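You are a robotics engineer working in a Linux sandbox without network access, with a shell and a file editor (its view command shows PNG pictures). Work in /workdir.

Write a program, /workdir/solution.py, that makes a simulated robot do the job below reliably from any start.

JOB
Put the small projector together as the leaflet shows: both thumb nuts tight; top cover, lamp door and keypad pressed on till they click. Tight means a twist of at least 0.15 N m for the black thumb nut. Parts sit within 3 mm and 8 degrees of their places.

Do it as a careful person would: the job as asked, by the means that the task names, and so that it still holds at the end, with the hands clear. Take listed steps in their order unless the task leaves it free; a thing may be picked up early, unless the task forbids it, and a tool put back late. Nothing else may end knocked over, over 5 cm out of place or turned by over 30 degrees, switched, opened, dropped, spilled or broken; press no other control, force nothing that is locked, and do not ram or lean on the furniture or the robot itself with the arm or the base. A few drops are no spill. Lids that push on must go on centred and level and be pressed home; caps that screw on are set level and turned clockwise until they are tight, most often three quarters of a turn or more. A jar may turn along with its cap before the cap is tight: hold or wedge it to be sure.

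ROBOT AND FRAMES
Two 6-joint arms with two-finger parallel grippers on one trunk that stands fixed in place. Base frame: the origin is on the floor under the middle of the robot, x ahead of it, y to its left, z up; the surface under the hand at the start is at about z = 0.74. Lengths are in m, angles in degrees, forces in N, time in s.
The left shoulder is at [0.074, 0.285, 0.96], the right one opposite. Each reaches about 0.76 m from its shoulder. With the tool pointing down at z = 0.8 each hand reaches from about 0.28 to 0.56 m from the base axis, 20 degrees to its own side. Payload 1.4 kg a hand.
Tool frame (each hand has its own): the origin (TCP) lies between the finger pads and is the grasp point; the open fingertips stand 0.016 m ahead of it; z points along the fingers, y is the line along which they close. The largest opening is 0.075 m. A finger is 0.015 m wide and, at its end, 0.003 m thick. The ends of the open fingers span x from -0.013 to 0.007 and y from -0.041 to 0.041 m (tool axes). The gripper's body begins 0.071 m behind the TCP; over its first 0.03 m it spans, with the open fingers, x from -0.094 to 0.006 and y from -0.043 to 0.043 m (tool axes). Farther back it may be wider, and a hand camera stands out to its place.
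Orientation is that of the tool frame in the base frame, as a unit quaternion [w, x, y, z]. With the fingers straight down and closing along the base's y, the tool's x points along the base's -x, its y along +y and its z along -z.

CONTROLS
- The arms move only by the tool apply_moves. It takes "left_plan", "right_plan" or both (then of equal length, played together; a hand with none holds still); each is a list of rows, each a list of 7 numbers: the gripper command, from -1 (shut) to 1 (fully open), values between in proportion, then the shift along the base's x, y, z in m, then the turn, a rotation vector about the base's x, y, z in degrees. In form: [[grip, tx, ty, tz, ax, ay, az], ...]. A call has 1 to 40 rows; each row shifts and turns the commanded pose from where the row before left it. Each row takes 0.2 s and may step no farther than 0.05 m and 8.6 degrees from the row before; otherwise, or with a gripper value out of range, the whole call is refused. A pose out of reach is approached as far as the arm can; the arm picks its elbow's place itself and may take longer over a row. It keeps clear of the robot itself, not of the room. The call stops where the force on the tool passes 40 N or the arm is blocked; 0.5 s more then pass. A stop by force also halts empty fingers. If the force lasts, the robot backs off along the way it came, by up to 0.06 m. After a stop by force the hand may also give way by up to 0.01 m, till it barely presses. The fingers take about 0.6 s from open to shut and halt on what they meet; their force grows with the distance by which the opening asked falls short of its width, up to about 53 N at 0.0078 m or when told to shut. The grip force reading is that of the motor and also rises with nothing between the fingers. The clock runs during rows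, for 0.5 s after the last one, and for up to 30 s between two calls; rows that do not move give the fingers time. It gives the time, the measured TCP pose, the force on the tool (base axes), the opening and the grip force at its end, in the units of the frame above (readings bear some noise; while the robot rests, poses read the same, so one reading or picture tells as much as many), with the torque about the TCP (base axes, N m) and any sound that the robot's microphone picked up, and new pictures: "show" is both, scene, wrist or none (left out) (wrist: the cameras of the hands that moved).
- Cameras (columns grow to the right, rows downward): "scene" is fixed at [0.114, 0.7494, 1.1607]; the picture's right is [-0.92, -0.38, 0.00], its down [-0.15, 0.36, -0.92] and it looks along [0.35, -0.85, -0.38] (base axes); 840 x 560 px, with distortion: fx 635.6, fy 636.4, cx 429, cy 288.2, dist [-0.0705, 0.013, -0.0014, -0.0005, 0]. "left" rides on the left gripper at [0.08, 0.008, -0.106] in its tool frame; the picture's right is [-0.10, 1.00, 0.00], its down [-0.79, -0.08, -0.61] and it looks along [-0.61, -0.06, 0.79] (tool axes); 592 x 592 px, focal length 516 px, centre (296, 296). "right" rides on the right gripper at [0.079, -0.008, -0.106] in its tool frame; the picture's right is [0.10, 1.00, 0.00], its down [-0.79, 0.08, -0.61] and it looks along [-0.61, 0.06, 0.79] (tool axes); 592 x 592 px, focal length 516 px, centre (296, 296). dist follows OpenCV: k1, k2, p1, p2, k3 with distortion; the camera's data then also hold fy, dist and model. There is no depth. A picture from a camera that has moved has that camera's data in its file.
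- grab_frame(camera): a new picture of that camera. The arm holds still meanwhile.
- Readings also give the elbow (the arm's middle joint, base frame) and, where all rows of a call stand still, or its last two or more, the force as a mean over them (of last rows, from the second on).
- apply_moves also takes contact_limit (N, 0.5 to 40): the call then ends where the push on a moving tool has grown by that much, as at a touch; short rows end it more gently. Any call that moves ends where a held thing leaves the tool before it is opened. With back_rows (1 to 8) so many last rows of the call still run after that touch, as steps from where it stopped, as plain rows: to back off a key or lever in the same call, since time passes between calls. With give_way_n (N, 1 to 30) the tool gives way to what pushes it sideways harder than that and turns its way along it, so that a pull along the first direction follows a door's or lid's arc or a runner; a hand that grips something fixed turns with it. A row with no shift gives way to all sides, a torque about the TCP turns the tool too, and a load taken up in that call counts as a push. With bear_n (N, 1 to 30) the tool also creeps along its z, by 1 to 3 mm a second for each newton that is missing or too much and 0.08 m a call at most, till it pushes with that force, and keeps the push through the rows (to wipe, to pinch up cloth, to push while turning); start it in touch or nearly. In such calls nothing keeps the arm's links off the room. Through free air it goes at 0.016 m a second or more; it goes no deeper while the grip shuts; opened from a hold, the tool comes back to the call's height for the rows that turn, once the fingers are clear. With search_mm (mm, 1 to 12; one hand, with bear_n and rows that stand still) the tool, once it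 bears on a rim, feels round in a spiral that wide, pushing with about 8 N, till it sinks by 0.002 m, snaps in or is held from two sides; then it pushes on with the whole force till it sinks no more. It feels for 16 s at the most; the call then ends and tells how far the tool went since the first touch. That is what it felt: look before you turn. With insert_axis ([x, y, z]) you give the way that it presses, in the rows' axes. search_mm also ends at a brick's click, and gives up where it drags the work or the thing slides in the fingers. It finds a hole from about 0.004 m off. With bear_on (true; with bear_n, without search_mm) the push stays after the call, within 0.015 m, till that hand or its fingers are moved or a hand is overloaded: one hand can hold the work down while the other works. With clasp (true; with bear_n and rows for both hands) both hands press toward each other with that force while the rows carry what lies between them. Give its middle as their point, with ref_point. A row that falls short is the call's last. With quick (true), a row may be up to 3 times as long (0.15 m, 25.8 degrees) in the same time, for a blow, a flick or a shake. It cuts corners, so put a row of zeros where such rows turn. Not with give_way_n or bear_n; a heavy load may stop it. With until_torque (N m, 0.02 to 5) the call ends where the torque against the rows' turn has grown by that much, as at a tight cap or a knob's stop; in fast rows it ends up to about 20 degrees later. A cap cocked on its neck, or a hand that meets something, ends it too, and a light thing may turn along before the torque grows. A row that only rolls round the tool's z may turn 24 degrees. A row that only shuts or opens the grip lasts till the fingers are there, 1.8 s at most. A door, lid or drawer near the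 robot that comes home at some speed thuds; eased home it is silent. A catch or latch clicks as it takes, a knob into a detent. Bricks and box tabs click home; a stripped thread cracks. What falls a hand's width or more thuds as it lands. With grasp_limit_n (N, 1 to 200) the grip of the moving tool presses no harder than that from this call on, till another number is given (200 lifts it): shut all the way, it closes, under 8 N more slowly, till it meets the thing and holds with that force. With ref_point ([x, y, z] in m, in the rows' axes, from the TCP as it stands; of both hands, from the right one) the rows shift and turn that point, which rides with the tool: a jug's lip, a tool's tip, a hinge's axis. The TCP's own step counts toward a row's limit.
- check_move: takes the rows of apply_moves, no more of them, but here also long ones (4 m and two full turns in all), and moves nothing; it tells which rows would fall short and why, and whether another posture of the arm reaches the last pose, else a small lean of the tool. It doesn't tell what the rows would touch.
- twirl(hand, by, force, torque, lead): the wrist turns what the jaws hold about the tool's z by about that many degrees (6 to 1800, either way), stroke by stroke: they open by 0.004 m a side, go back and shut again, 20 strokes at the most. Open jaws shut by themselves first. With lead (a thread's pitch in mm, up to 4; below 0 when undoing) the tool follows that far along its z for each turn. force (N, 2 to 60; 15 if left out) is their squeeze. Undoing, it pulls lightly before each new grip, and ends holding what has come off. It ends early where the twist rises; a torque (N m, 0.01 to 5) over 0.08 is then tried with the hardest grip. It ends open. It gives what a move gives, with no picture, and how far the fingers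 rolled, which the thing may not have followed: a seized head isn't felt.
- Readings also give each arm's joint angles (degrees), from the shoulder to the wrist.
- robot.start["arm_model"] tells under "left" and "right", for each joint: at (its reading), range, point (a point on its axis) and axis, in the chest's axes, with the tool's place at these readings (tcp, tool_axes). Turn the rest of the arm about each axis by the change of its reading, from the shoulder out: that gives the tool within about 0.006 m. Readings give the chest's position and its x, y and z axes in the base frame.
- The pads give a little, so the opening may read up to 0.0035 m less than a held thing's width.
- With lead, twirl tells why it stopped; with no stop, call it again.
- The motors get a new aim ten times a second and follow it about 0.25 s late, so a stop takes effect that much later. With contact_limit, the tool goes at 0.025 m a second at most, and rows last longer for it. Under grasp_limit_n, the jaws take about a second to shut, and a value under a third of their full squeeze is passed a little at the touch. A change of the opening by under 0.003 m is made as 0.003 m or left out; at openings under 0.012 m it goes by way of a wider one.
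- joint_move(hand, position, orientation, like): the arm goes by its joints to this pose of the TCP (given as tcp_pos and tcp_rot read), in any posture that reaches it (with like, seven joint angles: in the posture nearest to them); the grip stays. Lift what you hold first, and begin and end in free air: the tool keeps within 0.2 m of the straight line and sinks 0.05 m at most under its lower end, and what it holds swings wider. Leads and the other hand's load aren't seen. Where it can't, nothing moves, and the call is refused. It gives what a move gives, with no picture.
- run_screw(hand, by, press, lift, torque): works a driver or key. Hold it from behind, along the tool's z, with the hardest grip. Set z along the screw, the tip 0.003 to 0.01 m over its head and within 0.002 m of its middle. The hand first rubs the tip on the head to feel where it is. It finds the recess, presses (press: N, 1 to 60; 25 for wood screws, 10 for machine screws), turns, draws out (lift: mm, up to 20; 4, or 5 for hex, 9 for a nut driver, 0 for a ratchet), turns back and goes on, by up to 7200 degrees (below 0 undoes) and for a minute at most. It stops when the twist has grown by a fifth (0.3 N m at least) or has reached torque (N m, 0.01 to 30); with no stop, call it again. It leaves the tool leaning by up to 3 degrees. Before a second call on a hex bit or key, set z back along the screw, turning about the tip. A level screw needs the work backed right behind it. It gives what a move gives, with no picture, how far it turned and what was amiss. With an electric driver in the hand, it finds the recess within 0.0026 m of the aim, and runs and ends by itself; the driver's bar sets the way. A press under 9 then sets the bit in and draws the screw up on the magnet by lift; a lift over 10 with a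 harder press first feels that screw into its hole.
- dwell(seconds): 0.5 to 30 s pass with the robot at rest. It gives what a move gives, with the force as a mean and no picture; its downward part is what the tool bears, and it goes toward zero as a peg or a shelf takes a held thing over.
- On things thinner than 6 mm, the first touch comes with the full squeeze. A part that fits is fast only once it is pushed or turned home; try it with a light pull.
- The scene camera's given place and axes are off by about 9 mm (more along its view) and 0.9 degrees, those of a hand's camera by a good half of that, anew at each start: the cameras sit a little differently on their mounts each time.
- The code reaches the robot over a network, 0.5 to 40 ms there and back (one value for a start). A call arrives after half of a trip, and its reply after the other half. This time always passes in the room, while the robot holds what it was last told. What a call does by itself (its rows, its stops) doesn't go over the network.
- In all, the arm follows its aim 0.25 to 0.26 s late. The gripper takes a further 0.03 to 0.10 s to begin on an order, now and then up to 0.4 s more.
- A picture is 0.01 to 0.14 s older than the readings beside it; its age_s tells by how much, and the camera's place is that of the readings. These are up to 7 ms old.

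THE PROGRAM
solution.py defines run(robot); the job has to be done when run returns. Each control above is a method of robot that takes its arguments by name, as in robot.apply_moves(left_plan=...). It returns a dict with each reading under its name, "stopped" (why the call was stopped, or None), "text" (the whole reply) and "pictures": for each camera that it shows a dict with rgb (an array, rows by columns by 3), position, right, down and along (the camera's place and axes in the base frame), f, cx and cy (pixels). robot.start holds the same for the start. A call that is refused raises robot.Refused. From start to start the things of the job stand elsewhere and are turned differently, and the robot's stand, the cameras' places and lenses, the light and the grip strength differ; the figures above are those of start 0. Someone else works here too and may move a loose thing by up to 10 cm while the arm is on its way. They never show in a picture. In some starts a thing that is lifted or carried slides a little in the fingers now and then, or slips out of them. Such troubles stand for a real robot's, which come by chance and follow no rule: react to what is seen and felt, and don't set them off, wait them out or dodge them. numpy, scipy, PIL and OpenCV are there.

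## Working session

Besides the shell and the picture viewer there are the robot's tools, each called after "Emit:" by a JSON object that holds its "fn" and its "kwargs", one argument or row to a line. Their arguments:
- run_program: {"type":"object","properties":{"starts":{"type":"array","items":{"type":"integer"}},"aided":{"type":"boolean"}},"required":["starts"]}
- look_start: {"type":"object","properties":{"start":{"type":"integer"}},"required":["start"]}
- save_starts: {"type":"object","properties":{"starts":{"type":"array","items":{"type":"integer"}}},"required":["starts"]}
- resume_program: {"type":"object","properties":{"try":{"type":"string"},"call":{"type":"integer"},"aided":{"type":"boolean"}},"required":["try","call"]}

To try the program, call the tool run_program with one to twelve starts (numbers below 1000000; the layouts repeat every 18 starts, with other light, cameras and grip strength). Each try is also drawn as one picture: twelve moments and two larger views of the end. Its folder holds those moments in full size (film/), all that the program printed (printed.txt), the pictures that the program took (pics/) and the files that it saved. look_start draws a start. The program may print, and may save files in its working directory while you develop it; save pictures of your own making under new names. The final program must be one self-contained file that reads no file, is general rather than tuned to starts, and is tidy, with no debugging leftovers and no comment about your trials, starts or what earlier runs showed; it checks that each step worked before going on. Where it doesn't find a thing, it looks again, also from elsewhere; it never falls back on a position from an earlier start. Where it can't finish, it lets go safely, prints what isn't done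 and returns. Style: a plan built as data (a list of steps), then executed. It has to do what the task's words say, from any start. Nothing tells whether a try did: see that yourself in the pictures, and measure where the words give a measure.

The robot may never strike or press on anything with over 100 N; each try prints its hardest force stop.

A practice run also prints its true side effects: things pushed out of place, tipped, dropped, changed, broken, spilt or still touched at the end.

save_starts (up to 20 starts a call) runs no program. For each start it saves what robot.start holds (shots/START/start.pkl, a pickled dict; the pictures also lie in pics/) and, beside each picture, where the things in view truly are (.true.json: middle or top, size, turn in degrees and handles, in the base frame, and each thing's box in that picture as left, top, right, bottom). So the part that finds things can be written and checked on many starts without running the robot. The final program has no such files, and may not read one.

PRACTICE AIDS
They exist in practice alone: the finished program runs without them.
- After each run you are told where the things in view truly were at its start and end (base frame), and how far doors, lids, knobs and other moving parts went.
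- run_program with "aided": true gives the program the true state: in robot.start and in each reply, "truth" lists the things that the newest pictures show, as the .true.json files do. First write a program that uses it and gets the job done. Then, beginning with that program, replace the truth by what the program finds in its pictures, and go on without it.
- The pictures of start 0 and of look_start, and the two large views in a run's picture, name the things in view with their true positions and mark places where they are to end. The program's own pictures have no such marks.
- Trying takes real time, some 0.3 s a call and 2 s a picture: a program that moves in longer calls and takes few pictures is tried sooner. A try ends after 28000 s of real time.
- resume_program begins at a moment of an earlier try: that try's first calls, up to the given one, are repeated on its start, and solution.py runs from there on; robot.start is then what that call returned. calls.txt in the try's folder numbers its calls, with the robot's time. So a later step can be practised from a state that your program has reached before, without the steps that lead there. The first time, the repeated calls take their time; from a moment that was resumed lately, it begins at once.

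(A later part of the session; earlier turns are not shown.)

```bash
cd /workdir && cat src/h_plan.py src/j_job.py
```

```text
# ------------------------------------------------- choosing grips and routes

# x, y and the height of the fingertips on the part, direction of closing, width (mm), and a cost
GRIPS = {
    "wheel": [(0, 0, 30, 0, 44, 0), (0, 0, 30, 90, 8, 0.8)],
    "optics": [(0, y, 20, 0, 56, cost) for y, cost in ((-6, 0), (4, 0.5), (15, 2), (-16, 1))] + [(0, 9.3, 35.5, 90, 24, 1.5)],
    "fan": [(0, 0, 34, 0, 50, 0), (0, 0, 34, 90, 15, 0.8), (-17, 0, 34, 90, 15, 2)],
    "lamp": [(0, 0, 36.5, 0, 8, 0.2), (0, 0, 21, 90, 46, 0), (0, 0, 21, 0, 46, 0.3),
             (0, -16, 24, 0, 46, 2), (16, 0, 24, 90, 46, 2)],
    "ballast": [(0, 0, 22, 0, 56, 0), (0, 0, 20, 90, 12, 0.5)],
    "blower": [(x, 0, 6.5, 90, 46, (x / 12) ** 2) for x in (-9, 0, 9, 16)],
    "mains": [(0, 0, 9, 90, 26, 0), (0, 0, 12, 0, 27.4, 1)],
    "filter": [(0, 0, 27, 0, 50, 0), (0, 0, 28, 90, 10, 0.8)],
    "speaker": [(0, 0, 17, 0, 36, 0), (0, 0, 17, 90, 12, 0.8)],
    "spacer": [(0, 0, 14, 0, 12, 0)],
    "video": [(0, 0, 6, 90, 23.4, 0), (0, 0, 6, 0, 24, 0.5)],
    "nut": [(0, 0, 9, 0, 22.8, 0)],
    "keypad": [(0, 0, 6.5, 90, 30, 0), (0, 0, 6.5, 0, 48, 0.3)],
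    "door": [(0, 0, 9.5, 90, 6.8, 0), (0, 0, 9.5, 0, 30, 0.5)],
    "cover": [(30, 61.4, 32, 90, 27.2, 0), (-46, -66.6, 32, 90, 16.7, 0.5), (-88.5, -34, 32, 0, 33, 1), (78.6, 35, 32, 0, 52.8, 1)],
    "case": [(x, s * 73.5, 13, 90, 3, abs(x) / 80) for x in (-75, -40, -10, 20, 75) for s in BOTH if (x, s) != (20, -1)]
            + [(s * 103.5, y, 13, 0, 3, 1) for y in (-50, 6) for s in BOTH],
}
TILTS = (-20, -10, 0, 10, 18, 25, 32, 38, 44, 50, 56, 62)
FINGERTIP = np.array([0.0, 0.0, 0.016])
TIGHT_ROOM = 0.0025
HOP = 3.0
YAWS = np.arange(0, 360, 15)


class Grip:
    """The tool's pose in a part's frame, the width between the fingers, and a cost."""

    def __init__(self, G, width, cost=0.0):
        self.G, self.width, self.cost = G, width, cost

    def opening(self, room):
        return float(np.clip(self.width + 2 * room, 0.0125, FULL_OPENING))

    def clearance(self, relief, T):
        return relief.clearance(carry(T @ self.G, gripper_points(self.opening(TIGHT_ROOM))))


def upright_grip(spot, yaw, tilt, width, cost):
    R = tool_turn(yaw, tilt)
    tip = np.asarray(spot, float) + (0, 0, 6 * abs(np.sin(np.radians(tilt))))
    tip[:2] += rz(yaw)[:2, 0] * 5 * np.sin(np.radians(tilt))
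    return Grip(pose(tip / 1000 - R @ FINGERTIP, R), width / 1000, cost)


@functools.cache
def grips_of(kind):
    """The grips on an upright part, but for those that its symmetry repeats."""
    own = Relief([(KINDS[kind].shape, np.eye(4))], ground=0.0)
    ways = (90, -90) if KINDS[kind].symmetry == 1 else (90,)
    grips = [upright_grip((x, y, z), angle + way, tilt, width, cost)
             for x, y, z, angle, width, cost in GRIPS[kind] for way in ways for tilt in TILTS]
    return [grip for grip in grips if grip.clearance(own, np.eye(4))]


def righting_grips(thing):
    """Grips on a part that lies on its side; they close along the axis about which it stands up."""
    up = np.r_[thing.T[2, :2], 0] / length(thing.T[2, :2])
    axis, corners, grips = np.cross(up, (0, 0, 1)), thing.shape.solids[0].corners, []
    tip = corners.mean(0) * (1, 1, 1.4) + up * max(0.0, 0.0068 - np.ptp(corners @ up) / 2)
    for way in BOTH:
        for tilt in np.radians((34, 40, 45, 50, 56)):
            z = -np.cos(tilt) * up - (0, 0, np.sin(tilt))
            R = np.c_[np.cross(way * axis, z), way * axis, z]
            grips.append(Grip(pose(tip - R @ FINGERTIP, R), float(np.ptp(corners @ axis))))
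    return grips


def copies(kind, T):
    """The poses in which a part looks as it does at T."""
    count = KINDS[kind].symmetry
    return np.array([T @ flat(0, 0, 0, 360 * k / count) for k in range(count)])


def strain(arm, T):
    """Costs for how awkward true tool poses are for the arm; infinite where they are out of reach."""
    x = arm.eye.numbers
    read = T @ inv(arm.eye.mount @ twisted(np.eye(4), x[12:18]) @ arm.eye.fingers)
    read[..., :3, 3] -= x[7:10] / 1000
    posture = posture_of(arm.side, read)
    spare = LONGEST - np.hypot(posture[1], np.maximum(-posture[2], posture[2] + 0.05))
    q = np.moveaxis(joints_at(arm.side, posture), 0, -1) - x[:6]
    room = np.minimum(q - JOINT_LOW, JOINT_HIGH - q).min(-1)
    camera = T[..., 0, :3] @ CAMERA_SPOT + T[..., 0, 3]
    cost = (2 * np.maximum(0, 1 - spare / 0.04) ** 2 + np.maximum(0, 1 - room / 15) + np.maximum(0, 0.26 - posture[1]) / 0.05
            + (np.maximum(0, np.abs(posture[4]) - 20) / 25) ** 2)
    return np.where((spare > 0) & (room > 3) & (camera > 0.228) & (posture[1] > 0.16), cost, np.inf)


def tilt_of(T):
    """How far tool poses are tilted toward their camera's side."""
    return -np.degrees(np.arcsin(np.clip(T[..., 2, 0], -1, 1)))


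def bench_cost(arm, T):
    return strain(arm, T) + (tilt_of(T) / 55) ** 2


def seat_cost(arm, kind, T):
    """Costs for tool poses that put a part into its place; a nut needs an upright hand that can turn."""
    cost = strain(arm, T) + ((tilt_of(T) + 3) / 17) ** 2
    if kind != "nut":
        return cost
    stroke = np.max([strain(arm, T @ flat(0, 0, 0, angle)) for angle in (-50, 50)], 0)
    return np.where(np.abs(tilt_of(T)) < 2.5, cost + stroke, np.inf)


def cheapest(bounds, extra, most=400):
    """The index at which bounds plus a costly extra is least, and that sum."""
    best, least = None, np.inf
    order = np.argsort(bounds, axis=None)[:most]
    for index in zip(*np.unravel_index(order, bounds.shape)):
        if bounds[index] >= least:
            break
        value = bounds[index] + extra(*index)
        if value < least:
            best, least = index, value
    return best, least


def spots_for(kind, room, bench, step=0.024):
    """Upright poses on the bench, by places and yaws, and how far each keeps from what is in the way."""
    every = round(step / bench.CELL)
    places = bench.points[::every, ::every][room[::every, ::every] > 0.004]
    places = places[np.min([np.hypot(*(places - shoulder(side)[:2]).T) for side in SIDES.values()], 0) < 0.62]
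    poses = np.array([[flat(0, 0, BENCH, yaw) for yaw in YAWS]] * len(places)).reshape(-1, len(YAWS), 4, 4)
    poses[..., :2, 3] = places[:, None]
    foot = np.unique(box_points(KINDS[kind].shape, 0.012)[:, :2], axis=0)
    turned = np.array([foot @ rz(yaw)[:2, :2].T for yaw in YAWS])
    return poses, np.array([room[bench.cells(turned + place)].min(1) for place in places]).reshape(-1, len(YAWS))


class Route:
    """The ways of a thing to its goals: straight, or by way of free spots where it is gripped anew."""

    def __init__(self, job, thing, goals, final, reserved=()):
        """With reserved, a scene that is yet to come about, the thing is only to be moved out of its way."""
        self.job, self.thing, self.goals, self.final = job, thing, goals, final
        scene = [(t.shape, t.T) for t in job.world.known(thing) if not t.rides_with(thing)]
        self.scene, self.relief, self.spots_only = scene + list(reserved), Relief(scene), bool(reserved)
        self.around_goal = Relief(reserved) if reserved else self.relief
        self.hands = [(arm, grip) for arm in job.arms.values() for grip in grips_of(thing.sort)]
        self.spots = self.onward = None

    def to_goal(self, arm, grip):
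        """The best goal for a thing held so, and its cost."""
        index, cost = cheapest(self.final(arm, self.goals @ grip.G),
                               lambda k: SQUEEZE_COST[grip.clearance(self.around_goal, self.goals[k])], 40)
        return index and self.goals[index], cost

    def study_spots(self):
        """For each free spot, the cost of going on from there with each hand and grip."""
        bench, count = self.job.bench, self.thing.kind.symmetry
        poses, margins = spots_for(self.thing.sort, bench.room(self.scene), bench)
        roomy = margins.max(1) > 0.016
        self.spots, margins = poses[roomy], margins[roomy]
        self.crowding = np.where(margins > 0.016, 1.5 * np.maximum(0, 1 - margins / 0.05) ** 2, np.inf)
        costs = np.stack([bench_cost(arm, self.spots @ grip.G) for arm, grip in self.hands], -1)
        gripping = np.array([grip.cost for _, grip in self.hands])
        ahead = np.array([self.to_goal(*hand)[1] for hand in self.hands])
        for _ in range(2):
            self.onward = (costs + gripping + ahead).reshape(len(costs), count, len(YAWS) // count, len(self.hands))
            remaining = np.tile(self.onward.min((1, 3)), count) + self.crowding + HOP
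            ahead = np.minimum(ahead, (costs + remaining[..., None]).min((0, 1), initial=np.inf))
        self.remaining = remaining

    def to_spot(self, arm, grip):
        """The best free spot for a thing held so, and the cost of the whole way from there."""
        if self.spots is None:
            self.study_spots()

        def squeezes(place, yaw):
            onward = self.onward[place, :, yaw % self.onward.shape[2]]
            turned = self.spots[place, yaw % self.onward.shape[2]::self.onward.shape[2]]
            again = cheapest(onward, lambda k, m: SQUEEZE_COST[self.hands[m][1].clearance(self.relief, turned[k])], 12)[1]
            return SQUEEZE_COST[grip.clearance(self.relief, self.spots[place, yaw])] + again - onward.min()

        index, cost = cheapest(bench_cost(arm, self.spots @ grip.G) + self.remaining, squeezes, 30)
        return index and self.spots[index], cost

    def destination(self, arm, grip):
        """Where a thing held so should go next, whether that is a goal, and the cost."""
        goal, straight = (None, np.inf) if self.spots_only else self.to_goal(arm, grip)
        spot, roundabout = (None, np.inf) if straight < HOP + 1 else self.to_spot(arm, grip)
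        return (goal, True, straight) if straight <= roundabout else (spot, False, roundabout)

    def first_grip(self, shunned=()):
        """The arm and grip with which to take the thing, its pose as that grip sees it, and the cost."""
        thing, options = self.thing, []
        lying = lean_of(thing.T) > 45
        starts = thing.T[None] if lying else copies(thing.sort, thing.T)
        hands = [(arm, grip) for arm in self.job.arms.values() for grip in righting_grips(thing)] if lying else self.hands
        for arm, grip in hands:
            tools = starts @ grip.G
            repeats = sum((np.abs(tools - T).max((1, 2)) < 0.1) * 2.5 for T in shunned)
            index, cost = cheapest(bench_cost(arm, tools) + grip.cost + repeats,
                                   lambda k: SQUEEZE_COST[grip.clearance(self.relief, starts[k])])
            if index:
                options.append((cost, arm, grip, starts[index]))
        best = (None, None, None, np.inf)
        for spots in (False, True):
            for cost, arm, grip, start in sorted(options, key=lambda option: option[0]):
                if cost + HOP * spots < best[3] and (spots or not self.spots_only):
                    total = cost + (self.to_spot if spots else self.to_goal)(arm, grip)[1]
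                    best = (arm, grip, start, total) if total < best[3] else best
        return best


def seated_scene(T, before):
    """The case at T with all that goes into it before the named part."""
    names = list(SEATS)[:list(SEATS).index(before)]
    return [(KINDS["case"].shape, T)] + [(KINDS[name.split()[0]].shape, T @ SEATS[name].in_case) for name in names]


def work_costs(job, places):
    """For poses of the case, the summed cost of fitting all parts that are still loose."""
    total = np.zeros(len(places))
    loose = [job.world[name] for name in SEATS if not job.world[name].fitted]
    for thing in sorted(loose, key=lambda thing: thing.sort != "nut"):
        relief, alive = Relief(seated_scene(np.eye(4), thing.name), ground=0.0), np.isfinite(total)
        seats = copies(thing.sort, SEATS[thing.name].in_case)[::3 if thing.kind.symmetry == ROUND else 1]
        least = np.full(alive.sum(), np.inf)
        for grip in grips_of(thing.sort):
            if not -15 < tilt_of(grip.G) < (1 if thing.sort == "nut" else 35):
                continue
            at_hand = thing.known and lean_of(thing.T) < 45
            fetch = {arm: min(HOP + 1.5, bench_cost(arm, copies(thing.sort, thing.T) @ grip.G).min() if at_hand else np.inf)
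                     for arm in job.arms.values()}
            for seat in seats:
                squeeze = SQUEEZE_COST[grip.clearance(relief, seat)] + grip.cost
                for arm in fetch if np.isfinite(squeeze) else ():
                    least = np.minimum(least, seat_cost(arm, thing.sort, places[alive] @ (seat @ grip.G)) + squeeze + fetch[arm])
        total[alive] += np.minimum(least, 25)
        total[total > total.min() + 60] = np.inf
    return total


def in_the_way(thing, places, margin=0.02):
    """Whether a thing stands where the case would at each of these poses."""
    rim = np.unique(box_points(thing.shape, 0.03)[:, :2], axis=0)
    rim = carry(thing.T, np.c_[rim, np.full(len(rim), thing.kind.middle[2])])
    local = (rim[:, :2] - places[..., None, :2, 3]) @ places[..., :2, :2]
    return np.any(np.all(np.abs(local) < KINDS["case"].size[:2] / 2 + margin, -1), -1)


def best_case_place(job):
    """Where the case should stand for the work: its present pose, if moving it is not worth the trouble."""
    world, case = job.world, job.world["case"]
    others = [t for t in world.known(case) if t.parent is not case]
    fixed = [t for t in others if t.sort in ("holder", "cover")]
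    places, margins = spots_for("case", job.bench.room([(t.shape, t.T) for t in fixed]), job.bench, 0.02)
    places, margins = places[margins > 0.018], margins[margins > 0.018]
    moving = np.min([bench_cost(arm, case.T @ grip.G) + bench_cost(arm, places @ grip.G) + grip.cost
                     for arm in job.arms.values() for grip in grips_of("case")
                     if np.isfinite(strain(arm, case.T @ grip.G))] + [np.full(len(places), np.inf)], 0)
    moving += HOP + np.maximum(0, 1 - margins / 0.04) * 2
    moving += sum(in_the_way(thing, places) * (HOP + 1) for thing in others if thing not in fixed)
    places, moving = np.concatenate([case.T[None], places[np.isfinite(moving)]]), np.r_[0, moving[np.isfinite(moving)]]
    return places[np.argmin(moving + work_costs(job, places))]


def viewpoint(arm, point, distance=0.36, turned=0):
    """A tool pose from which the camera looks down on a point past the fingers, and its cost."""
    heading = np.degrees(np.arctan2(*(point - shoulder(arm.side))[1::-1]))
    poses, costs = [], []
    for by, tilt, share in itertools.product(range(-90, 91, 15), (-20, -10, 0, 10, 20, 30), (1, 0.85, 0.7)):
        R = tool_turn(heading + by, tilt)
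        poses.append(pose(point - R @ (ry(-23)[:, 2] * distance * share + CAMERA_SPOT), R))
        costs.append(((tilt + 20) / 30) ** 2 + 5 * (1 - share) + ((by - turned) / 45) ** 2)
    poses = np.array(poses)
    costs = np.where(poses[:, 2, 3] > BENCH + 0.1, costs + strain(arm, poses), np.inf)
    return poses[np.argmin(costs)], costs.min()


# ---------------------------------------------------------------- the job

SQUEEZE = {"case": 50, "cover": 50}
ON_BENCH = np.array([1, 1, 0.2, 0.2, 0.2, 1])
NUDGED = np.array([5, 5, 0, 0, 0, 6])
IN_HAND = np.array([0.6, 0.3, 0.6, 0.4, 0.8, 0.4])
SLID = np.array([5, 0.5, 5, 2, 9, 2])
LET_GO = np.array([1.2, 1.2, 2, 2, 2, 1.5])
SEATED = np.array([0.3, 0.3, 0.3, 0.3, 0.3, 0.6])


class Job:
    """The robot at its bench: what it knows, and what it can do."""

    def __init__(self, robot):
        start = robot.start
        self.world = Map({hand: inv(tool_pose(start, hand)) @ camera_pose(start["pictures"][hand]) for hand in SIDES})
        self.arms = {hand: Arm(robot, hand, self.world) for hand in SIDES}
        self.robot, self.bench, self.working, self.shunned, self.case_goal = robot, Bench(), None, [], None

    # ---- looking

    def park(self, arm):
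        arm.travel(pose((0.3, 0.55 * arm.side, 0.96), tool_turn(40 * arm.side)), 0.93)

    def use(self, arm):
        """Gives the room over the bench to one arm."""
        if self.working not in (None, arm):
            self.park(self.working)
        self.working = arm

    def see(self, arm, *wanted):
        """Takes a picture and learns from all that it shows; tells whether the wanted things are in it."""
        view, fits = arm.look(), {}
        for thing in sorted(self.world.in_sight(view), key=lambda t: (t is not arm.held, -length(t.kind.size))):
            if thing is arm.held:
                self.world.loosen(thing, IN_HAND)
            fits[thing] = self.world.observe(view, thing)
            if not fits[thing].good and (thing in wanted or thing is arm.held):
                fits[thing] = self.world.observe(view, thing, SLID if thing is arm.held else NUDGED)
        self.view, self.fits = view, fits
        return all(thing in fits and fits[thing].good for thing in wanted)

    def look_at(self, point, distance=0.36, turned=0):
        """Brings a free hand's camera over a point; returns that arm, or None if neither gets there."""
        options = [(*viewpoint(arm, point, distance, turned), arm) for arm in self.arms.values() if arm.held is None]
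        T, cost, arm = min(options, key=lambda option: option[1] + 0.7 * (option[2] is not self.working)
                           + 3 * length(point - shoulder(option[2].side)))
        if np.isfinite(cost):
            self.use(arm)
            arm.travel(T, min(T[2, 3], 0.88))
            return arm

    # ---- handling

    def pick(self, arm, thing, grip, start):
        """Takes a thing, whose pose the grip sees as start, and lifts it."""
        self.use(arm)
        self.world.put_turned(thing, start)
        goal = lambda: thing.T @ grip.G
        arm.grip = FULL_OPENING
        arm.travel(arm.above(goal(), FULL_OPENING, 0.016))
        self.world.loosen(thing, ON_BENCH * (1, 1, 0, 0, 0, 1))
        if not self.see(arm, thing):
            self.shunned.append(goal())
            raise Lost(thing)
        spare = grip.clearance(arm.relief(thing), thing.T)
        if not spare or not np.isfinite(strain(arm, goal())):
            raise Trouble(f"no room to grip the {thing.kind.title}")
        arm.grip = grip.opening(max(TIGHT_ROOM, (TIGHT_ROOM + spare / 1000) / 2))
        reach = carry(thing.T, thing.shape.corners)[:, 2].max() - carry(goal(), FINGERTIP)[2]
        arm.settle(raised(goal(), min(reach, 0.016) + 0.008), 1.0, 4)
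        arm.descend(goal())
        arm.set_grip(0.0, grasp_limit_n=SQUEEZE.get(thing.sort, 30))
        if abs(arm.opening - grip.width + 0.0008) > min(0.004, grip.width * 0.6):
            self.shunned.append(goal())
            raise Trouble(f"the fingers missed the {thing.kind.title}")
        moved = inv(arm.T) @ thing.T @ grip.G
        between = pose((moved[0, 3], 0, moved[2, 3]), ry(turn_of(moved)[1]))
        self.world.put(thing, arm.T @ between @ inv(grip.G), (1.2, 0.5, 1.2, 0.6, 0.8, 0.6), arm.eye)
        arm.held, thing.fitted = thing, False
        arm.go(arm.above(arm.T, spare=0.012 + 0.016 * (thing.sort in SQUEEZE)), pace=0.4)

    def check_hold(self, arm):
        if arm.opening < 0.0012:
            raise Trouble(f"the {arm.held.kind.title} has slipped out")

    def let_go(self, arm, T, spreads, host=None):
        """Opens as far as there is room, rises, and looks at the thing, which is taken to be at T."""
        thing, grip = arm.held, Grip(inv(arm.held.local), arm.opening + 0.0005)
        spare = grip.clearance(arm.relief(), T)
        arm.set_grip(grip.opening(TIGHT_ROOM + max(0, spare - 2) / 2000))
        self.world.put(thing, T, spreads, host)
        arm.held = None
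        self.withdraw(arm)
        return self.see(arm, thing)

    def withdraw(self, arm):
        """Straight up out of the work, and only then wide open."""
        arm.go(arm.above(arm.T, FULL_OPENING, 0.012), pace=0.4)
        arm.set_grip(FULL_OPENING)

    def set_down(self, arm, T):
        thing = arm.held
        goal = lambda height: raised(T, height) @ inv(thing.local)
        arm.travel(arm.above(goal(0), spare=0.02))
        self.check_hold(arm)
        self.see(arm)
        arm.settle(goal(0.012), 3.0, 3)
        arm.descend(goal(-0.0005), 0.1)
        at = thing.T
        if not self.let_go(arm, flat(*at[:2, 3], BENCH, yaw_of(at)), ON_BENCH * (2, 2, 1, 1, 1, 2)):
            raise Lost(thing)

    def feel_in(self, arm, goal, entry):
        """Lowers a held part past the rim that guides it, feeling round if it is held up; tells whether it passed."""
        depth = max(entry - 0.0075, -0.003)
        arm.go(goal(depth), pace=0.06)
        if (arm.T - goal(entry))[2, 3] > -0.0025:
            arm.play([], hold=2, bear_n=5, search_mm=3, insert_axis=[0, 0, -1])
            arm.resync()
            if (arm.T - goal(entry))[2, 3] > -0.0025:
                return False
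            arm.go(raised(arm.T, min(0.0, (goal(-0.003) - arm.T)[2, 3])), pace=0.1)
        elif depth > -0.003:
            arm.go(goal(-0.003), pace=0.1)
        return True

    def line_up(self, arm, S):
        """Brings the held part over its place; returns the tool's pose as a function of the part's height."""
        thing = arm.held
        seat = SEATS[thing.name]
        host, case = self.world[seat.host], self.world["case"]
        goal = lambda height: raised(host.T @ S, height) @ inv(thing.local)
        arm.travel(arm.above(goal(seat.entry), spare=0.014))
        self.check_hold(arm)
        self.world.loosen(case, ON_BENCH * (0.5, 0.5, 0, 0, 0, 0.3))
        if not self.see(arm, host):
            raise Lost(case)
        arm.settle(goal(seat.entry + 0.006), 0.9, 3)
        self.see(arm)
        arm.settle(goal(seat.entry + 0.004), 0.35, 7)
        return goal

    def insert(self, arm, S):
        thing = arm.held
        seat = SEATS[thing.name]
        host = self.world[seat.host]
        goal = self.line_up(arm, S)
        if not self.feel_in(arm, goal, seat.entry):
            raise Trouble(f"the {thing.kind.title} does not go in")
        self.world.loosen(self.world["case"], ON_BENCH * (1, 1, 0, 0, 0, 0.5))
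        if not self.let_go(arm, host.T @ S, LET_GO, host):
            raise Lost(thing)
        if self.is_seated(thing):
            self.world.put(thing, host.T @ S, SEATED, host)
            thing.fitted = True

    def is_seated(self, thing):
        seat = SEATS[thing.name]
        middle = flat(*thing.kind.middle)
        off = min((twist(inv(self.world[seat.host].T) @ thing.T @ middle, S @ middle) for S in copies(thing.sort, seat.S)),
                  key=lambda off: abs(off[5]))
        return length(off[:2]) < 2 and off[2] < 2 and length(off[3:5]) < 3 and (abs(off[5]) < 4 or thing.kind.symmetry == ROUND)

    def recover(self):
        """After trouble: rises with what is held, or lets go of what is not, so that the work can go on."""
        arm = self.working
        thing = arm.held
        if thing is not None and (arm.opening < 0.0012 or arm.grip > 0):
            thing.local, thing.parent, arm.held, thing.last = None, None, None, thing.T
        if arm.held is not None:
            arm.go(arm.above(arm.T, spare=0.015), pace=0.3)
            return
        if arm.grip == 0:
            arm.set_grip(max(0.0125, arm.opening + 2 * TIGHT_ROOM))
        self.withdraw(arm)

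    # ---- the steps of the plan

    def hop(self, thing, goals, final, reserved=()):
        """Takes a thing up and sets it on a free spot, or holds it for a goal; returns the arm and that goal."""
        if not thing.known:
            self.find(thing)
        arm = self.working
        if arm.held is not thing:
            arm, grip, start, _ = Route(self, thing, goals(), final, reserved).first_grip(self.shunned)
            if arm is None:
                raise Trouble(f"no grip reaches the {thing.kind.title}")
            self.pick(arm, thing, grip, start)
        self.check_hold(arm)
        self.see(arm)
        T, is_goal, _ = Route(self, thing, goals(), final, reserved).destination(arm, Grip(inv(thing.local), arm.opening))
        if T is None:
            raise Trouble(f"there is no way on with the {thing.kind.title}")
        if is_goal:
            return arm, T
        self.set_down(arm, T)
        return arm, None

    def place_case(self):
        """One move toward a place of the case where the hands can work in it; tells whether it is there."""
        case = self.world["case"]
        if self.case_goal is None:
            self.case_goal = best_case_place(self)
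            if gap_between(self.case_goal, case.T)[0] < 1e-6:
                return True
        T = self.case_goal
        for thing in self.world.known(case):
            if thing.name in SEATS and thing.sort != "cover" and (thing is self.working.held or in_the_way(thing, T, 0.015)):
                self.hop(thing, lambda: copies(thing.sort, T @ SEATS[thing.name].in_case),
                         lambda arm, tools: seat_cost(arm, thing.sort, tools), seated_scene(T, thing.name))
                return False
        arm, goal = self.hop(case, lambda: T[None], bench_cost)
        if goal is not None:
            self.case_goal = None
            self.set_down(arm, goal)
        return False

    def fit(self, name):
        """One move of a part toward its place; tells whether it is there."""
        thing, seat = self.world[name], SEATS[name]
        host = self.world[seat.host]
        if not host.known:
            self.find(host)
        arm, goal = self.hop(thing, lambda: copies(thing.sort, host.T @ seat.S),
                             lambda arm, tools: seat_cost(arm, thing.sort, tools))
        if goal is not None:
            self.insert(arm, min(copies(thing.sort, seat.S), key=lambda S: gap_between(host.T @ S, goal)[1]))
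        return thing.fitted
```

```bash
cd /workdir && cat dev/trace.py mk.sh mkr.sh dev/show.py dev/dry.py; ls runs
```

```text
# ======== development instrumentation
import pickle,time,traceback,os,io
np.set_printoptions(precision=1,suppress=True,linewidth=200)
DEV=dict(log=[],t=0.0,truth={},pic=0,verbose=True,t0=time.time())
def say(*a): print(f"{DEV['t']:6.1f}",*a)
def extra(o): return {k:v for k,v in o.items() if not any(k.startswith(p) for p in('left_','right_','chest','truth','pictures','text','time_s')) and 'allow a turn' not in k and v}
class Proxy:
    def __init__(s,r): s._r=r; s.start=r.start
    def __getattr__(s,n):
        f=getattr(s._r,n)
        def call(**k):
            o=f(**k); DEV['t']=o.get('time_s',DEV['t'])
            if n=='grab_frame': DEV['truth']=o.get('truth')
            elif extra(o): say('      !',n,{a:b for a,b in k.items() if 'plan' not in a},extra(o))
            return o
        return call
def wrap_(cls,name,before=None,after=None):
    f=getattr(cls,name)
    def g(self,*a,**k):
        c=before(self,*a,**k) if before else None
        r=f(self,*a,**k)
        if after: after(self,r,c,*a,**k)
        return r
    setattr(cls,name,g)
_obs=Map.observe
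def observe_(self,view,thing,slack=None):
    T=thing.T; f=_obs(self,view,thing,slack); d=twist(f.T,T)
    if f.count>=25: view.__dict__.setdefault('notes',[]).append(f"{thing.name}{'' if slack is None else '~'} {f.share:.2f}/{f.count}"+(f" s{f.surprise:.0f}" if f.surprise>8 else '')+(f" d{length(d[:3]):.1f},{length(d[3:]):.1f}")+('' if f.good else ' REJ'))
    return f
Map.observe=observe_
def snap(job,arm,view):
    DEV['log'].append(dict(t=DEV['t'],hand=arm.hand,jpg=cv2.imencode('.jpg',np.clip(view.raw,0,255).astype(np.uint8),[1,96])[1],f=view.f,centre=view.centre,cam=view.camera,tool=arm.T,opening=arm.opening,things={t.name:t.T for t in job.world.known()},truth=DEV['truth'],held=arm.held and arm.held.name))
def after_see(job,r,c,arm,*w):
    snap(job,arm,job.view); say(f"    see#{len(DEV['log'])-1}",' | '.join(getattr(job.view,'notes',[])))
wrap_(Job,'see',after=after_see)
wrap_(Arm,'settle',before=lambda a,*x,**k:DEV['t'],after=lambda a,r,c,T,*x,**k:say('    settled',a.miss(T),'%.0fs'%(DEV['t']-c)))
wrap_(Arm,'descend',after=lambda a,r,c,T,*x,**k:say('    descended',a.miss(T)))
wrap_(Arm,'set_grip',after=lambda a,r,c,o,**k:o==0 and say('    closed %.1f'%(a.opening*1000),a.reply[a.hand+'_grasp_force']))
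wrap_(Job,'pick',before=lambda j,a,t,g,s:say('  PICK',t.name,a.hand,'at',s[:2,3]*1000,'tilt %.0f w %.0f'%(tilt_of(s@g.G),g.width*1000)))
wrap_(Job,'set_down',before=lambda j,a,T:say('  SET',a.held.name,T[:2,3]*1000,round(yaw_of(T))))
wrap_(Job,'insert',before=lambda j,a,S:say('  INSERT',a.held.name))
wrap_(Job,'feel_in',after=lambda j,r,c,a,goal,e:say('    felt',r,twist(a.T,goal(0)),a.reply[a.hand+'_contact_force']))
def after_seated(j,r,c,t):
    S=min(copies(t.sort,SEATS[t.name].S),key=lambda S:gap_between(t.local,S)[1]); say('    seated' if r else '    NOT SEATED',twist(t.local,S))
wrap_(Job,'is_seated',after=after_seated)
def dump(job,path,step):
    w=job.world; name=lambda p:None if p is None else p.name if isinstance(p,Thing) else [h for h in SIDES if w.eyes[h] is p][0]
    pickle.dump(dict(step=step,t=DEV['t'],P=w.P,bare=job.bench.bare,working=job.working and job.working.hand,
        eyes={h:(e.numbers,e.fingers,e.viewed,e.mount) for h,e in w.eyes.items()},
        things={n:(name(t.parent),{k:v for k,v in t.__dict__.items() if k not in('parent','kind','shape','slot')}) for n,t in w.things.items()},
        arms={h:(a.aim,a.bias,a.grip,a.gain,a.held and a.held.name,a.read,a.opening) for h,a in job.arms.items()}),open(path,'wb'))
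def restore(robot,blob):
    d=pickle.loads(blob); job=Job.__new__(Job); st=robot.start
    fake={'pictures':{h:dict(position=[0,0,0],right=[1,0,0],down=[0,1,0],along=[0,0,1]) for h in SIDES}}
    for h in SIDES:
        R=d['arms'][h][5]; q=Rotation.from_matrix(R[:3,:3]).as_quat(); fake.update({h+'_tcp_pos':R[:3,3],h+'_tcp_rot':[q[3],*q[:3]],h+'_opening':d['arms'][h][6]})
    robot.start=fake; Job.__init__(job,robot); w=job.world; w.P=d['P']; job.bench.bare=d['bare']; job.working=job.arms.get(d['working']); DEV['t']=d['t']
    for h,v in d['eyes'].items(): e=w.eyes[h]; e.numbers,e.fingers,e.viewed,e.mount=v; e.set_reading(job.arms[h].read)
    for n,(p,v) in d['things'].items(): w[n].__dict__.update(v); w[n].parent=None if p is None else w.eyes[p] if p in SIDES else w[p]
    for h,v in d['arms'].items(): a=job.arms[h]; a.aim,a.bias,a.grip,a.gain=v[:4]; a.held=v[4] and w[v[4]]
    return job,d['step']
def finish():
    pickle.dump(DEV['log'],open('log.pkl','wb')); print('real %.0f s, cpu %.0f s'%(time.time()-DEV['t0'],time.process_time()))
#!/bin/sh
cd /workdir; cat src/*.py "$@" > solution.py; python -c "import ast;ast.parse(open('solution.py').read())"
#!/bin/sh
# mkr.sh run state files... : build with an embedded state; prints the call to resume from
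cd /workdir; R=$(ls -d runs/$(printf %03d $1)_*); S=$R/state$2.pkl; shift; shift
python - $S $R <<'P'
import sys,base64,zlib,pickle
b=open(sys.argv[1],'rb').read(); t=pickle.loads(b)['t']
open('/tmp/blob.py','w').write(f"\nimport base64,zlib\nBLOB=zlib.decompress(base64.b64decode({base64.b64encode(zlib.compress(b))!r}))\n")
L=[l.split() for l in open(sys.argv[2]+'/calls.txt')]; print(sys.argv[2],'t',t,[l for l in L if abs(float(l[1])-t)<0.7])
P
./mk.sh /tmp/blob.py "$@"
# show.py run i j k ... : overlays of the believed poses on logged pictures
exec(open('/workdir/dev/all.py').read())
import glob
def load(run): return pickle.load(open(glob.glob(f'/workdir/runs/{int(run):03d}_*/log.pkl')[0],'rb'))
def view_of(l):
    v=View(dict(rgb=cv2.imdecode(l['jpg'],1),f=l['f'],cx=l['centre'][0]+.5,cy=l['centre'][1]+.5),l['cam'],[(gripper_shape(l['opening'],.8),l['tool'])])
    v.raw=cv2.imdecode(l['jpg'],1).astype(np.float32); v.rgb=(v.raw*v.gain).astype(np.float32); v.opponent=(v.rgb@TO_OPPONENT).astype(np.float32); return v
def items_of(l): return {n:(KINDS[n.split()[0]].shape,T) for n,T in l['things'].items()}
if __name__=='__main__':
    a=[x for x in sys.argv[2:] if x[0]!='-']; o=dict(x[1:].split('=') for x in sys.argv[2:] if x[0]=='-')
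    L=load(sys.argv[1]); ims=[]; box_=eval(o.get('box','(0,0,592,440)'))
    for i in a:
        l=L[int(i.rstrip('r'))]; ims.append(overlay(view_of(l),[] if i[-1]=='r' else list(items_of(l).values()),box_=box_,zoom=float(o.get('z',1.3))))
    sheet('/workdir/v/s.jpg',ims,int(o.get('c',2)),a)
# planner only: all layouts, perfect execution
exec(open('dev/lay.py').read().split("if __name__")[0])
class FA:
    def __init__(s,h,w): s.hand=h; s.side=SIDES[h]; s.eye=w.eyes[h]
class FJ: pass
def make(s):
    j=FJ(); m=pose([.08,0,-.106],np.array([[0,1,0],[-.79,0,-.61],[-.61,0,.79]]).T); m=pose(m[:3,3],turn(turn_of(m)))
    j.world=w=Map({h:m for h in SIDES}); j.arms={h:FA(h,w) for h in SIDES}; j.bench=Bench()
    tr=layout(s); P=true_poses(tr)
    for t in tr:
        if t['name']=='exhaust fan' and t['tilt']>45: P['fan']=flat(*t['centre'],t['yaw'])@pose((0,0,0),rx(90))@flat(0,0,-.025)
    for n,T in P.items(): w.put(w[n],T,np.ones(6))
    near=min(P['holder'][0,3]-.075,min(carry(T,w[n].shape.corners)[:,0].min() for n,T in P.items())-.01); g=j.bench.points
    j.bench.bare[(g[...,0]>near)&(g[...,0]<near+.42)&(np.abs(g[...,1])<.7)]=1
    for n,y in(('keypad',0.1),('door',0.35)):
        room=j.bench.room([(t.shape,t.T) for t in w.known()]); d=np.hypot(g[...,0]-near-.05,g[...,1]-y)+9*(room<.05); p=g[np.unravel_index(d.argmin(),d.shape)]
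        w.put(w[n],flat(*p,BENCH,37*s),np.ones(6))
    return j
def move(j,t,goals,final,reserved=()):
    out=''
    for hop in range(4):
        r=Route(j,t,goals,final,reserved); arm,g,start,c=r.first_grip()
        if arm is None: return out+' FAIL'
        T,isgoal,c2=r.destination(arm,g); out+=f' {arm.hand[0]}{tilt_of(start@g.G):.0f}' + (f'({c:.1f})' if hop==0 else '')
        j.world.put(t,T,np.ones(6))
        if isgoal or reserved: return out
    return out+' LOOP'
for s in map(int,sys.argv[1:]):
    t0=time.time(); j=make(s); w=j.world; case=w['case']; T=best_case_place(j)
    print('==',s,'case',case.T[:2,3],round(yaw_of(case.T)),'->',T[:2,3],round(yaw_of(T)),'%.1fs'%(time.time()-t0)); out=[]
    if gap_between(T,case.T)[0]>1e-6:
        for t in w.known(case):
            if in_the_way(t,T): out.append('*'+t.name+move(j,t,copies(t.sort,T@SEATS[t.name].in_case),lambda a,P:seat_cost(a,t.sort,P),seated_scene(T,t.name)))
        out.append('case'+move(j,case,T[None],bench_cost))
    for n,seat in SEATS.items():
        t=w[n]; out.append(n+move(j,t,copies(t.sort,case.T@seat.in_case),lambda a,P:seat_cost(a,t.sort,P))); w.put(t,case.T@seat.in_case,np.ones(6),case); t.fitted=True
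    print('  ',' | '.join(out),'%.1fs'%(time.time()-t0),flush=True)
002_start1
003_start0
004_start0
005_start0
006_start0
007_start6
007_start8
009_start2
010_start0
011_start10
```

Emit:
{"fn": "resume_program", "kwargs": {
  "try": "runs/011_start10",
  "call": 460,
  "aided": true
}}

```text
start 10: the program ran to its end; ended at 833 s after 40 calls; force stops 0; side effects: mini ballast is still touched; mini board is still touched; mini nut0 is still touched; picture: runs/012_start10/film.png
truly, at the start (base frame, m): projector bottom case middle [0.445, -0.05, 0.764], turned -90.0 degrees; optical unit middle [0.444, -0.214, 0.761], turned -88.0 degrees; colour wheel cassette middle [0.331, -0.294, 0.771], turned 0.0 degrees; lamp cartridge middle [0.568, -0.22, 0.764], turned 42.0 degrees; exhaust fan middle [0.305, -0.457, 0.765], turned -8.0 degrees; lamp blower middle [0.318, -0.109, 0.748], turned -55.0 degrees; ballast card middle [0.474, -0.324, 0.758], turned 32.0 degrees; mains board middle [0.414, -0.52, 0.752], turned 99.0 degrees; small loudspeaker middle [0.563, -0.328, 0.755], turned -65.0 degrees; pleated filter middle [0.33, -0.21, 0.769], turned 0.0 degrees; video board middle [0.579, -0.006, 0.748], turned 85.0 degrees; board spacer middle [0.387, 0.088, 0.752], turned 98.0 degrees; board spacer middle [0.369, 0.167, 0.752], turned -121.0 degrees; black thumb nut middle [0.323, 0.031, 0.749], turned 172.0 degrees; black thumb nut middle [0.347, 0.307, 0.749], turned 65.0 degrees; projector top cover middle [0.542, 0.188, 0.761], turned 85.0 degrees
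truly, at the end (base frame, m): projector bottom case middle [0.444, -0.074, 0.764], turned 122.0 degrees; optical unit middle [0.465, -0.02, 0.769], turned 122.0 degrees; colour wheel cassette middle [0.472, -0.067, 0.771], turned -148.0 degrees; lamp cartridge middle [0.497, -0.096, 0.772], turned 122.0 degrees; exhaust fan middle [0.516, -0.133, 0.773], turned -148.0 degrees; lamp blower middle [0.455, -0.145, 0.756], turned 32.0 degrees; ballast card middle [0.423, -0.159, 0.766], turned 122.0 degrees; mains board middle [0.403, -0.077, 0.76], turned -58.0 degrees; small loudspeaker middle [0.365, -0.018, 0.763], turned -148.0 degrees; pleated filter middle [0.421, 0.015, 0.769], turned -148.0 degrees; video board middle [0.402, -0.076, 0.786], turned -58.0 degrees; board spacer middle [0.375, -0.032, 0.766], turned -117.0 degrees; black thumb nut middle [0.43, -0.12, 0.794], turned -65.0 degrees; black thumb nut middle [0.347, 0.307, 0.749], turned 65.0 degrees; projector top cover middle [0.542, 0.188, 0.761], turned 85.0 degrees; lamp door middle [0.426, 0.391, 0.749], turned 148.0 degrees
0.749], 65.0, 0, 0.74)]
 826.0       ! twirl {'hand': 'right', 'by': 360, 'force': 15, 'torque': 0.2, 'lead': 1.0} {'stopped': 'the grip shut on nothing', 'fingers rolled': 61.0, 'strokes': 2}
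time_s: 826.0
left_tcp_pos: [0.2981, 0.5544, 0.9396]
left_tcp_rot: [-0.011, -0.352, 0.936, 0.001]
left_contact_force: [-0.5, -0.5, 0.4]
left_mean force: [0.4, 0.23, 0.03]
left_wrist_torque: [-0.02, -0.01, 0.01]
left_opening: 0.075
left_grasp_force: 0.1
left_joint angles: [-46.0, 28.2, 0.0, 78.6, 74.2, 90.7, -4.8]
left_elbow: [0.1611, 0.4041, 1.1928]
right_tcp_pos: [0.418, -0.1298, 0.787]
right_tcp_rot: [0.009, 0.755, 0.655, -0.002]
right_contact_force: [1.9, -0.7, 1.5]
right_mean force: [-1.01, -1.4, 1.47]
right_wrist_torque: [-0.06, 0.05, 0.12]
right_opening: 0.0207
right_grasp_force: 15.8
right_joint angles: [20.3, 34.6, 0.0, 105.4, 39.9, 91.0, 118.4]
right_elbow: [0.2199, -0.2411, 1.1771]
chest position: [0.0002, 0.0, 0.96]
chest axes: [[1.0, 0.0, 0.0], [0.0, 1.0, 0.0], [0.0, 0.0, 1.0]]
fingers rolled: 61.0
strokes: 2
stopped: the grip shut on nothing
 826.0 twirl [ -7.4 -12.7 -16.1  -1.9   3.2 -82.4] 0.0207 [-0.06, 0.05, 0.12] 38.9 118.4
 826.0    T [('case', [0.444, -0.074, 0.764], 122.0, 0, 0.74), (' nut', [0.43, -0.12, 0.794], -62.0, 0, 0.785), (' nut', [0.347, 0.307, 0.749], 65.0, 0, 0.74)]
 828.2       ! twirl {'hand': 'right', 'by': 360, 'force': 15, 'torque': 0.2, 'lead': 1.0} {'stopped': 'the jaws are shut, and hold nothing'}
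 828.2 twirl [ -7.2 -13.2 -16.3  -2.    3.2 -82.2] 0.0199 [0.03, -0.01, 0.0] 118.4 118.0
 828.2    T [('case', [0.444, -0.074, 0.764], 122.0, 0, 0.74), (' nut', [0.43, -0.12, 0.794], -64.0, 0, 0.785), (' nut', [0.347, 0.307, 0.749], 65.0, 0, 0.74)]
 830.3       ! twirl {'hand': 'right', 'by': 360, 'force': 15, 'torque': 0.2, 'lead': 1.0} {'stopped': 'the jaws are shut, and hold nothing'}
 830.3 twirl [ -7.3 -13.5 -16.1  -1.9   3.2 -82.1] 0.0199 [0.0, 0.01, 0.0] 118.0 118.0
 830.3    T [('case', [0.444, -0.074, 0.764], 122.0, 0, 0.74), (' nut', [0.43, -0.12, 0.794], -65.0, 0, 0.785), (' nut', [0.347, 0.307, 0.749], 65.0, 0, 0.74)]
 832.5       ! twirl {'hand': 'right', 'by': 360, 'force': 15, 'torque': 0.2, 'lead': 1.0} {'stopped': 'the jaws are shut, and hold nothing'}
 832.5 twirl [ -7.2 -13.7 -16.   -1.9   3.2 -82.1] 0.0199 [0.03, 0.01, 0.03] 118.0 118.0
 832.5    T [('case', [0.444, -0.074, 0.764], 122.0, 0, 0.74), (' nut', [0.43, -0.12, 0.794], -65.0, 0, 0.785), (' nut', [0.347, 0.307, 0.749], 65.0, 0, 0.74)]
real 571 s, cpu 3 s
```

```bash
cd /workdir && cut -c1-260 runs/012_start10/printed.txt | head -40; ls runs/012_start10 runs/012_start10/pics | head -40; cat runs/012_start10/calls.txt | tail -45 | cut -c1-100
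```

```text
 736.4   PICK nut 1 right at [323.3  31.8] tilt -0 w 23
 739.0     see#0 case 0.57/269 d1.4,0.1 | speaker 0.23/69 d0.1,0.1 REJ | nut 1 0.85/150 d0.5,0.1
 745.5     settled [ 0.4 -0.6 -0.2 -0.2  0.1  0.2] 6s
 746.5     descended [ 1.3  0.1  1.4 -0.1  0.   0.2]
 747.8     closed 21.0 25.7
 748.6     see#1 nut 1 0.80/98 d0.6,0.4 | case 0.54/226 d1.5,0.1 | speaker 0.19/66 d0.0,0.0 REJ
 756.3     see#2 nut 1 0.75/90 d0.2,0.1 | case 0.72/318 d0.9,0.2 | video 0.83/595 d0.9,0.1 | optics 0.53/398 d0.1,0.1 | lamp 0.96/188 d0.2,0.1 | fan 1.00/120 d0.0,0.0 | ballast 0.45/427 d0.1,0.1 REJ | blower 0.67/245 d0.2,0.1 | wheel 0.52/311 d0.1,0.0
 761.4     settled [ 1.4  0.6  0.2 -0.  -0.5  0.1] 5s
 761.4     see#3 nut 1 0.86/96 d0.1,0.2 | case 0.67/361 d0.3,0.0 | video 0.76/526 d0.3,0.1 | optics 0.40/264 d0.1,0.0 REJ | mains 0.04/37 d0.0,0.0 REJ | lamp 0.85/201 d0.1,0.0 | fan 0.91/64 d0.1,0.0 | ballast 0.45/420 d0.1,0.0 REJ | blower 0.58/177 d0.1,0.0 | 
 772.7     settled [ 0.6 -0.  -0.7 -0.1 -0.2  0.2] 11s
 773.4 cmd 0.002 [ 0.4  1.1 11.4  0.  -0.   0.2] [1.8, 0.8, 0.4] [-0.01, 0.02, -0.01]
 774.4 cmd -0.002 [ 0.2  0.2  7.   0.4 -0.1  0.1] [2.9, 0.7, 1.4] [-0.06, 0.03, -0.05]
 775.3 cmd -0.006 [ 0.3  0.5  5.3  0.4 -0.2  0.2] [2.9, 2.3, 3.5] [-0.08, 0.08, -0.01]
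 775.3     see#4 nut 1 0.87/95 d0.2,0.4 | case 0.68/379 d0.7,0.0 | video 0.75/559 d0.2,0.0 | optics 0.43/268 d0.1,0.1 REJ | mains 0.04/38 d0.0,0.0 REJ | lamp 0.85/196 d0.1,0.0 | fan 1.00/45 d0.1,0.0 | ballast 0.45/429 d0.1,0.1 REJ | blower 0.71/156 d0.1,0.0 | 
 775.3    T [('case', [0.441, -0.078, 0.764], 120.0, 0, 0.74), (' nut', [0.425, -0.123, 0.794], 48.0, 0, 0.785), (' nut', [0.347, 0.307, 0.749], 65.0, 0, 0.74)]
 826.0       ! twirl {'hand': 'right', 'by': 360, 'force': 15, 'torque': 0.2, 'lead': 1.0} {'stopped': 'the grip shut on nothing', 'fingers rolled': 61.0, 'strokes': 2}
time_s: 826.0
left_tcp_pos: [0.2981, 0.5544, 0.9396]
left_tcp_rot: [-0.011, -0.352, 0.936, 0.001]
left_contact_force: [-0.5, -0.5, 0.4]
left_mean force: [0.4, 0.23, 0.03]
left_wrist_torque: [-0.02, -0.01, 0.01]
left_opening: 0.075
left_grasp_force: 0.1
left_joint angles: [-46.0, 28.2, 0.0, 78.6, 74.2, 90.7, -4.8]
left_elbow: [0.1611, 0.4041, 1.1928]
right_tcp_pos: [0.418, -0.1298, 0.787]
right_tcp_rot: [0.009, 0.755, 0.655, -0.002]
right_contact_force: [1.9, -0.7, 1.5]
right_mean force: [-1.01, -1.4, 1.47]
right_wrist_torque: [-0.06, 0.05, 0.12]
right_opening: 0.0207
right_grasp_force: 15.8
right_joint angles: [20.3, 34.6, 0.0, 105.4, 39.9, 91.0, 118.4]
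right_elbow: [0.2199, -0.2411, 1.1771]
chest position: [0.0002, 0.0, 0.96]
chest axes: [[1.0, 0.0, 0.0], [0.0, 1.0, 0.0], [0.0, 0.0, 1.0]]
fingers rolled: 61.0
strokes: 2
stopped: the grip shut on nothing
runs/012_start10:
calls.txt
film
film.png
log.pkl
pics
printed.txt
solution.py
state20.pkl

runs/012_start10/pics:
509_right.json
509_right.png
512_right.json
512_right.png
520_right.json
520_right.png
522_right.json
522_right.png
526_right.json
526_right.png
537_right.json
537_right.png
538_scene.json
538_scene.png
541_scene.json
541_scene.png
542_right.json
542_right.png
544_scene.json
544_scene.png
545_right.json
545_right.png
547_scene.json
547_scene.png
548_right.json
548_right.png
550_scene.json
550_scene.png
551_right.json
456 733.4 s apply_moves
457 734.4 s apply_moves
458 735.4 s apply_moves
459 736.4 s apply_moves
460 736.4 s grab_frame
461 739.0 s apply_moves
462 739.0 s grab_frame
463 740.9 s apply_moves
464 742.5 s apply_moves
465 744.0 s apply_moves
466 745.5 s apply_moves
467 746.5 s apply_moves
468 747.8 s apply_moves
469 748.6 s apply_moves
470 748.6 s grab_frame
471 756.3 s apply_moves
472 756.3 s grab_frame
473 758.3 s apply_moves
474 759.9 s apply_moves
475 761.4 s apply_moves
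476 761.4 s grab_frame
477 763.4 s apply_moves
478 765.0 s apply_moves
479 766.5 s apply_moves
480 768.1 s apply_moves
481 769.6 s apply_moves
482 771.1 s apply_moves
483 772.7 s apply_moves
484 773.4 s apply_moves
485 774.4 s apply_moves
486 775.3 s apply_moves
487 775.3 s grab_frame
488 775.8 s grab_frame
489 826.0 s twirl
490 826.1 s grab_frame
491 826.1 s grab_frame
492 828.2 s twirl
493 828.2 s grab_frame
494 828.3 s grab_frame
495 830.3 s twirl
496 830.3 s grab_frame
497 830.4 s grab_frame
498 832.5 s twirl
499 832.5 s grab_frame
500 832.6 s grab_frame
```

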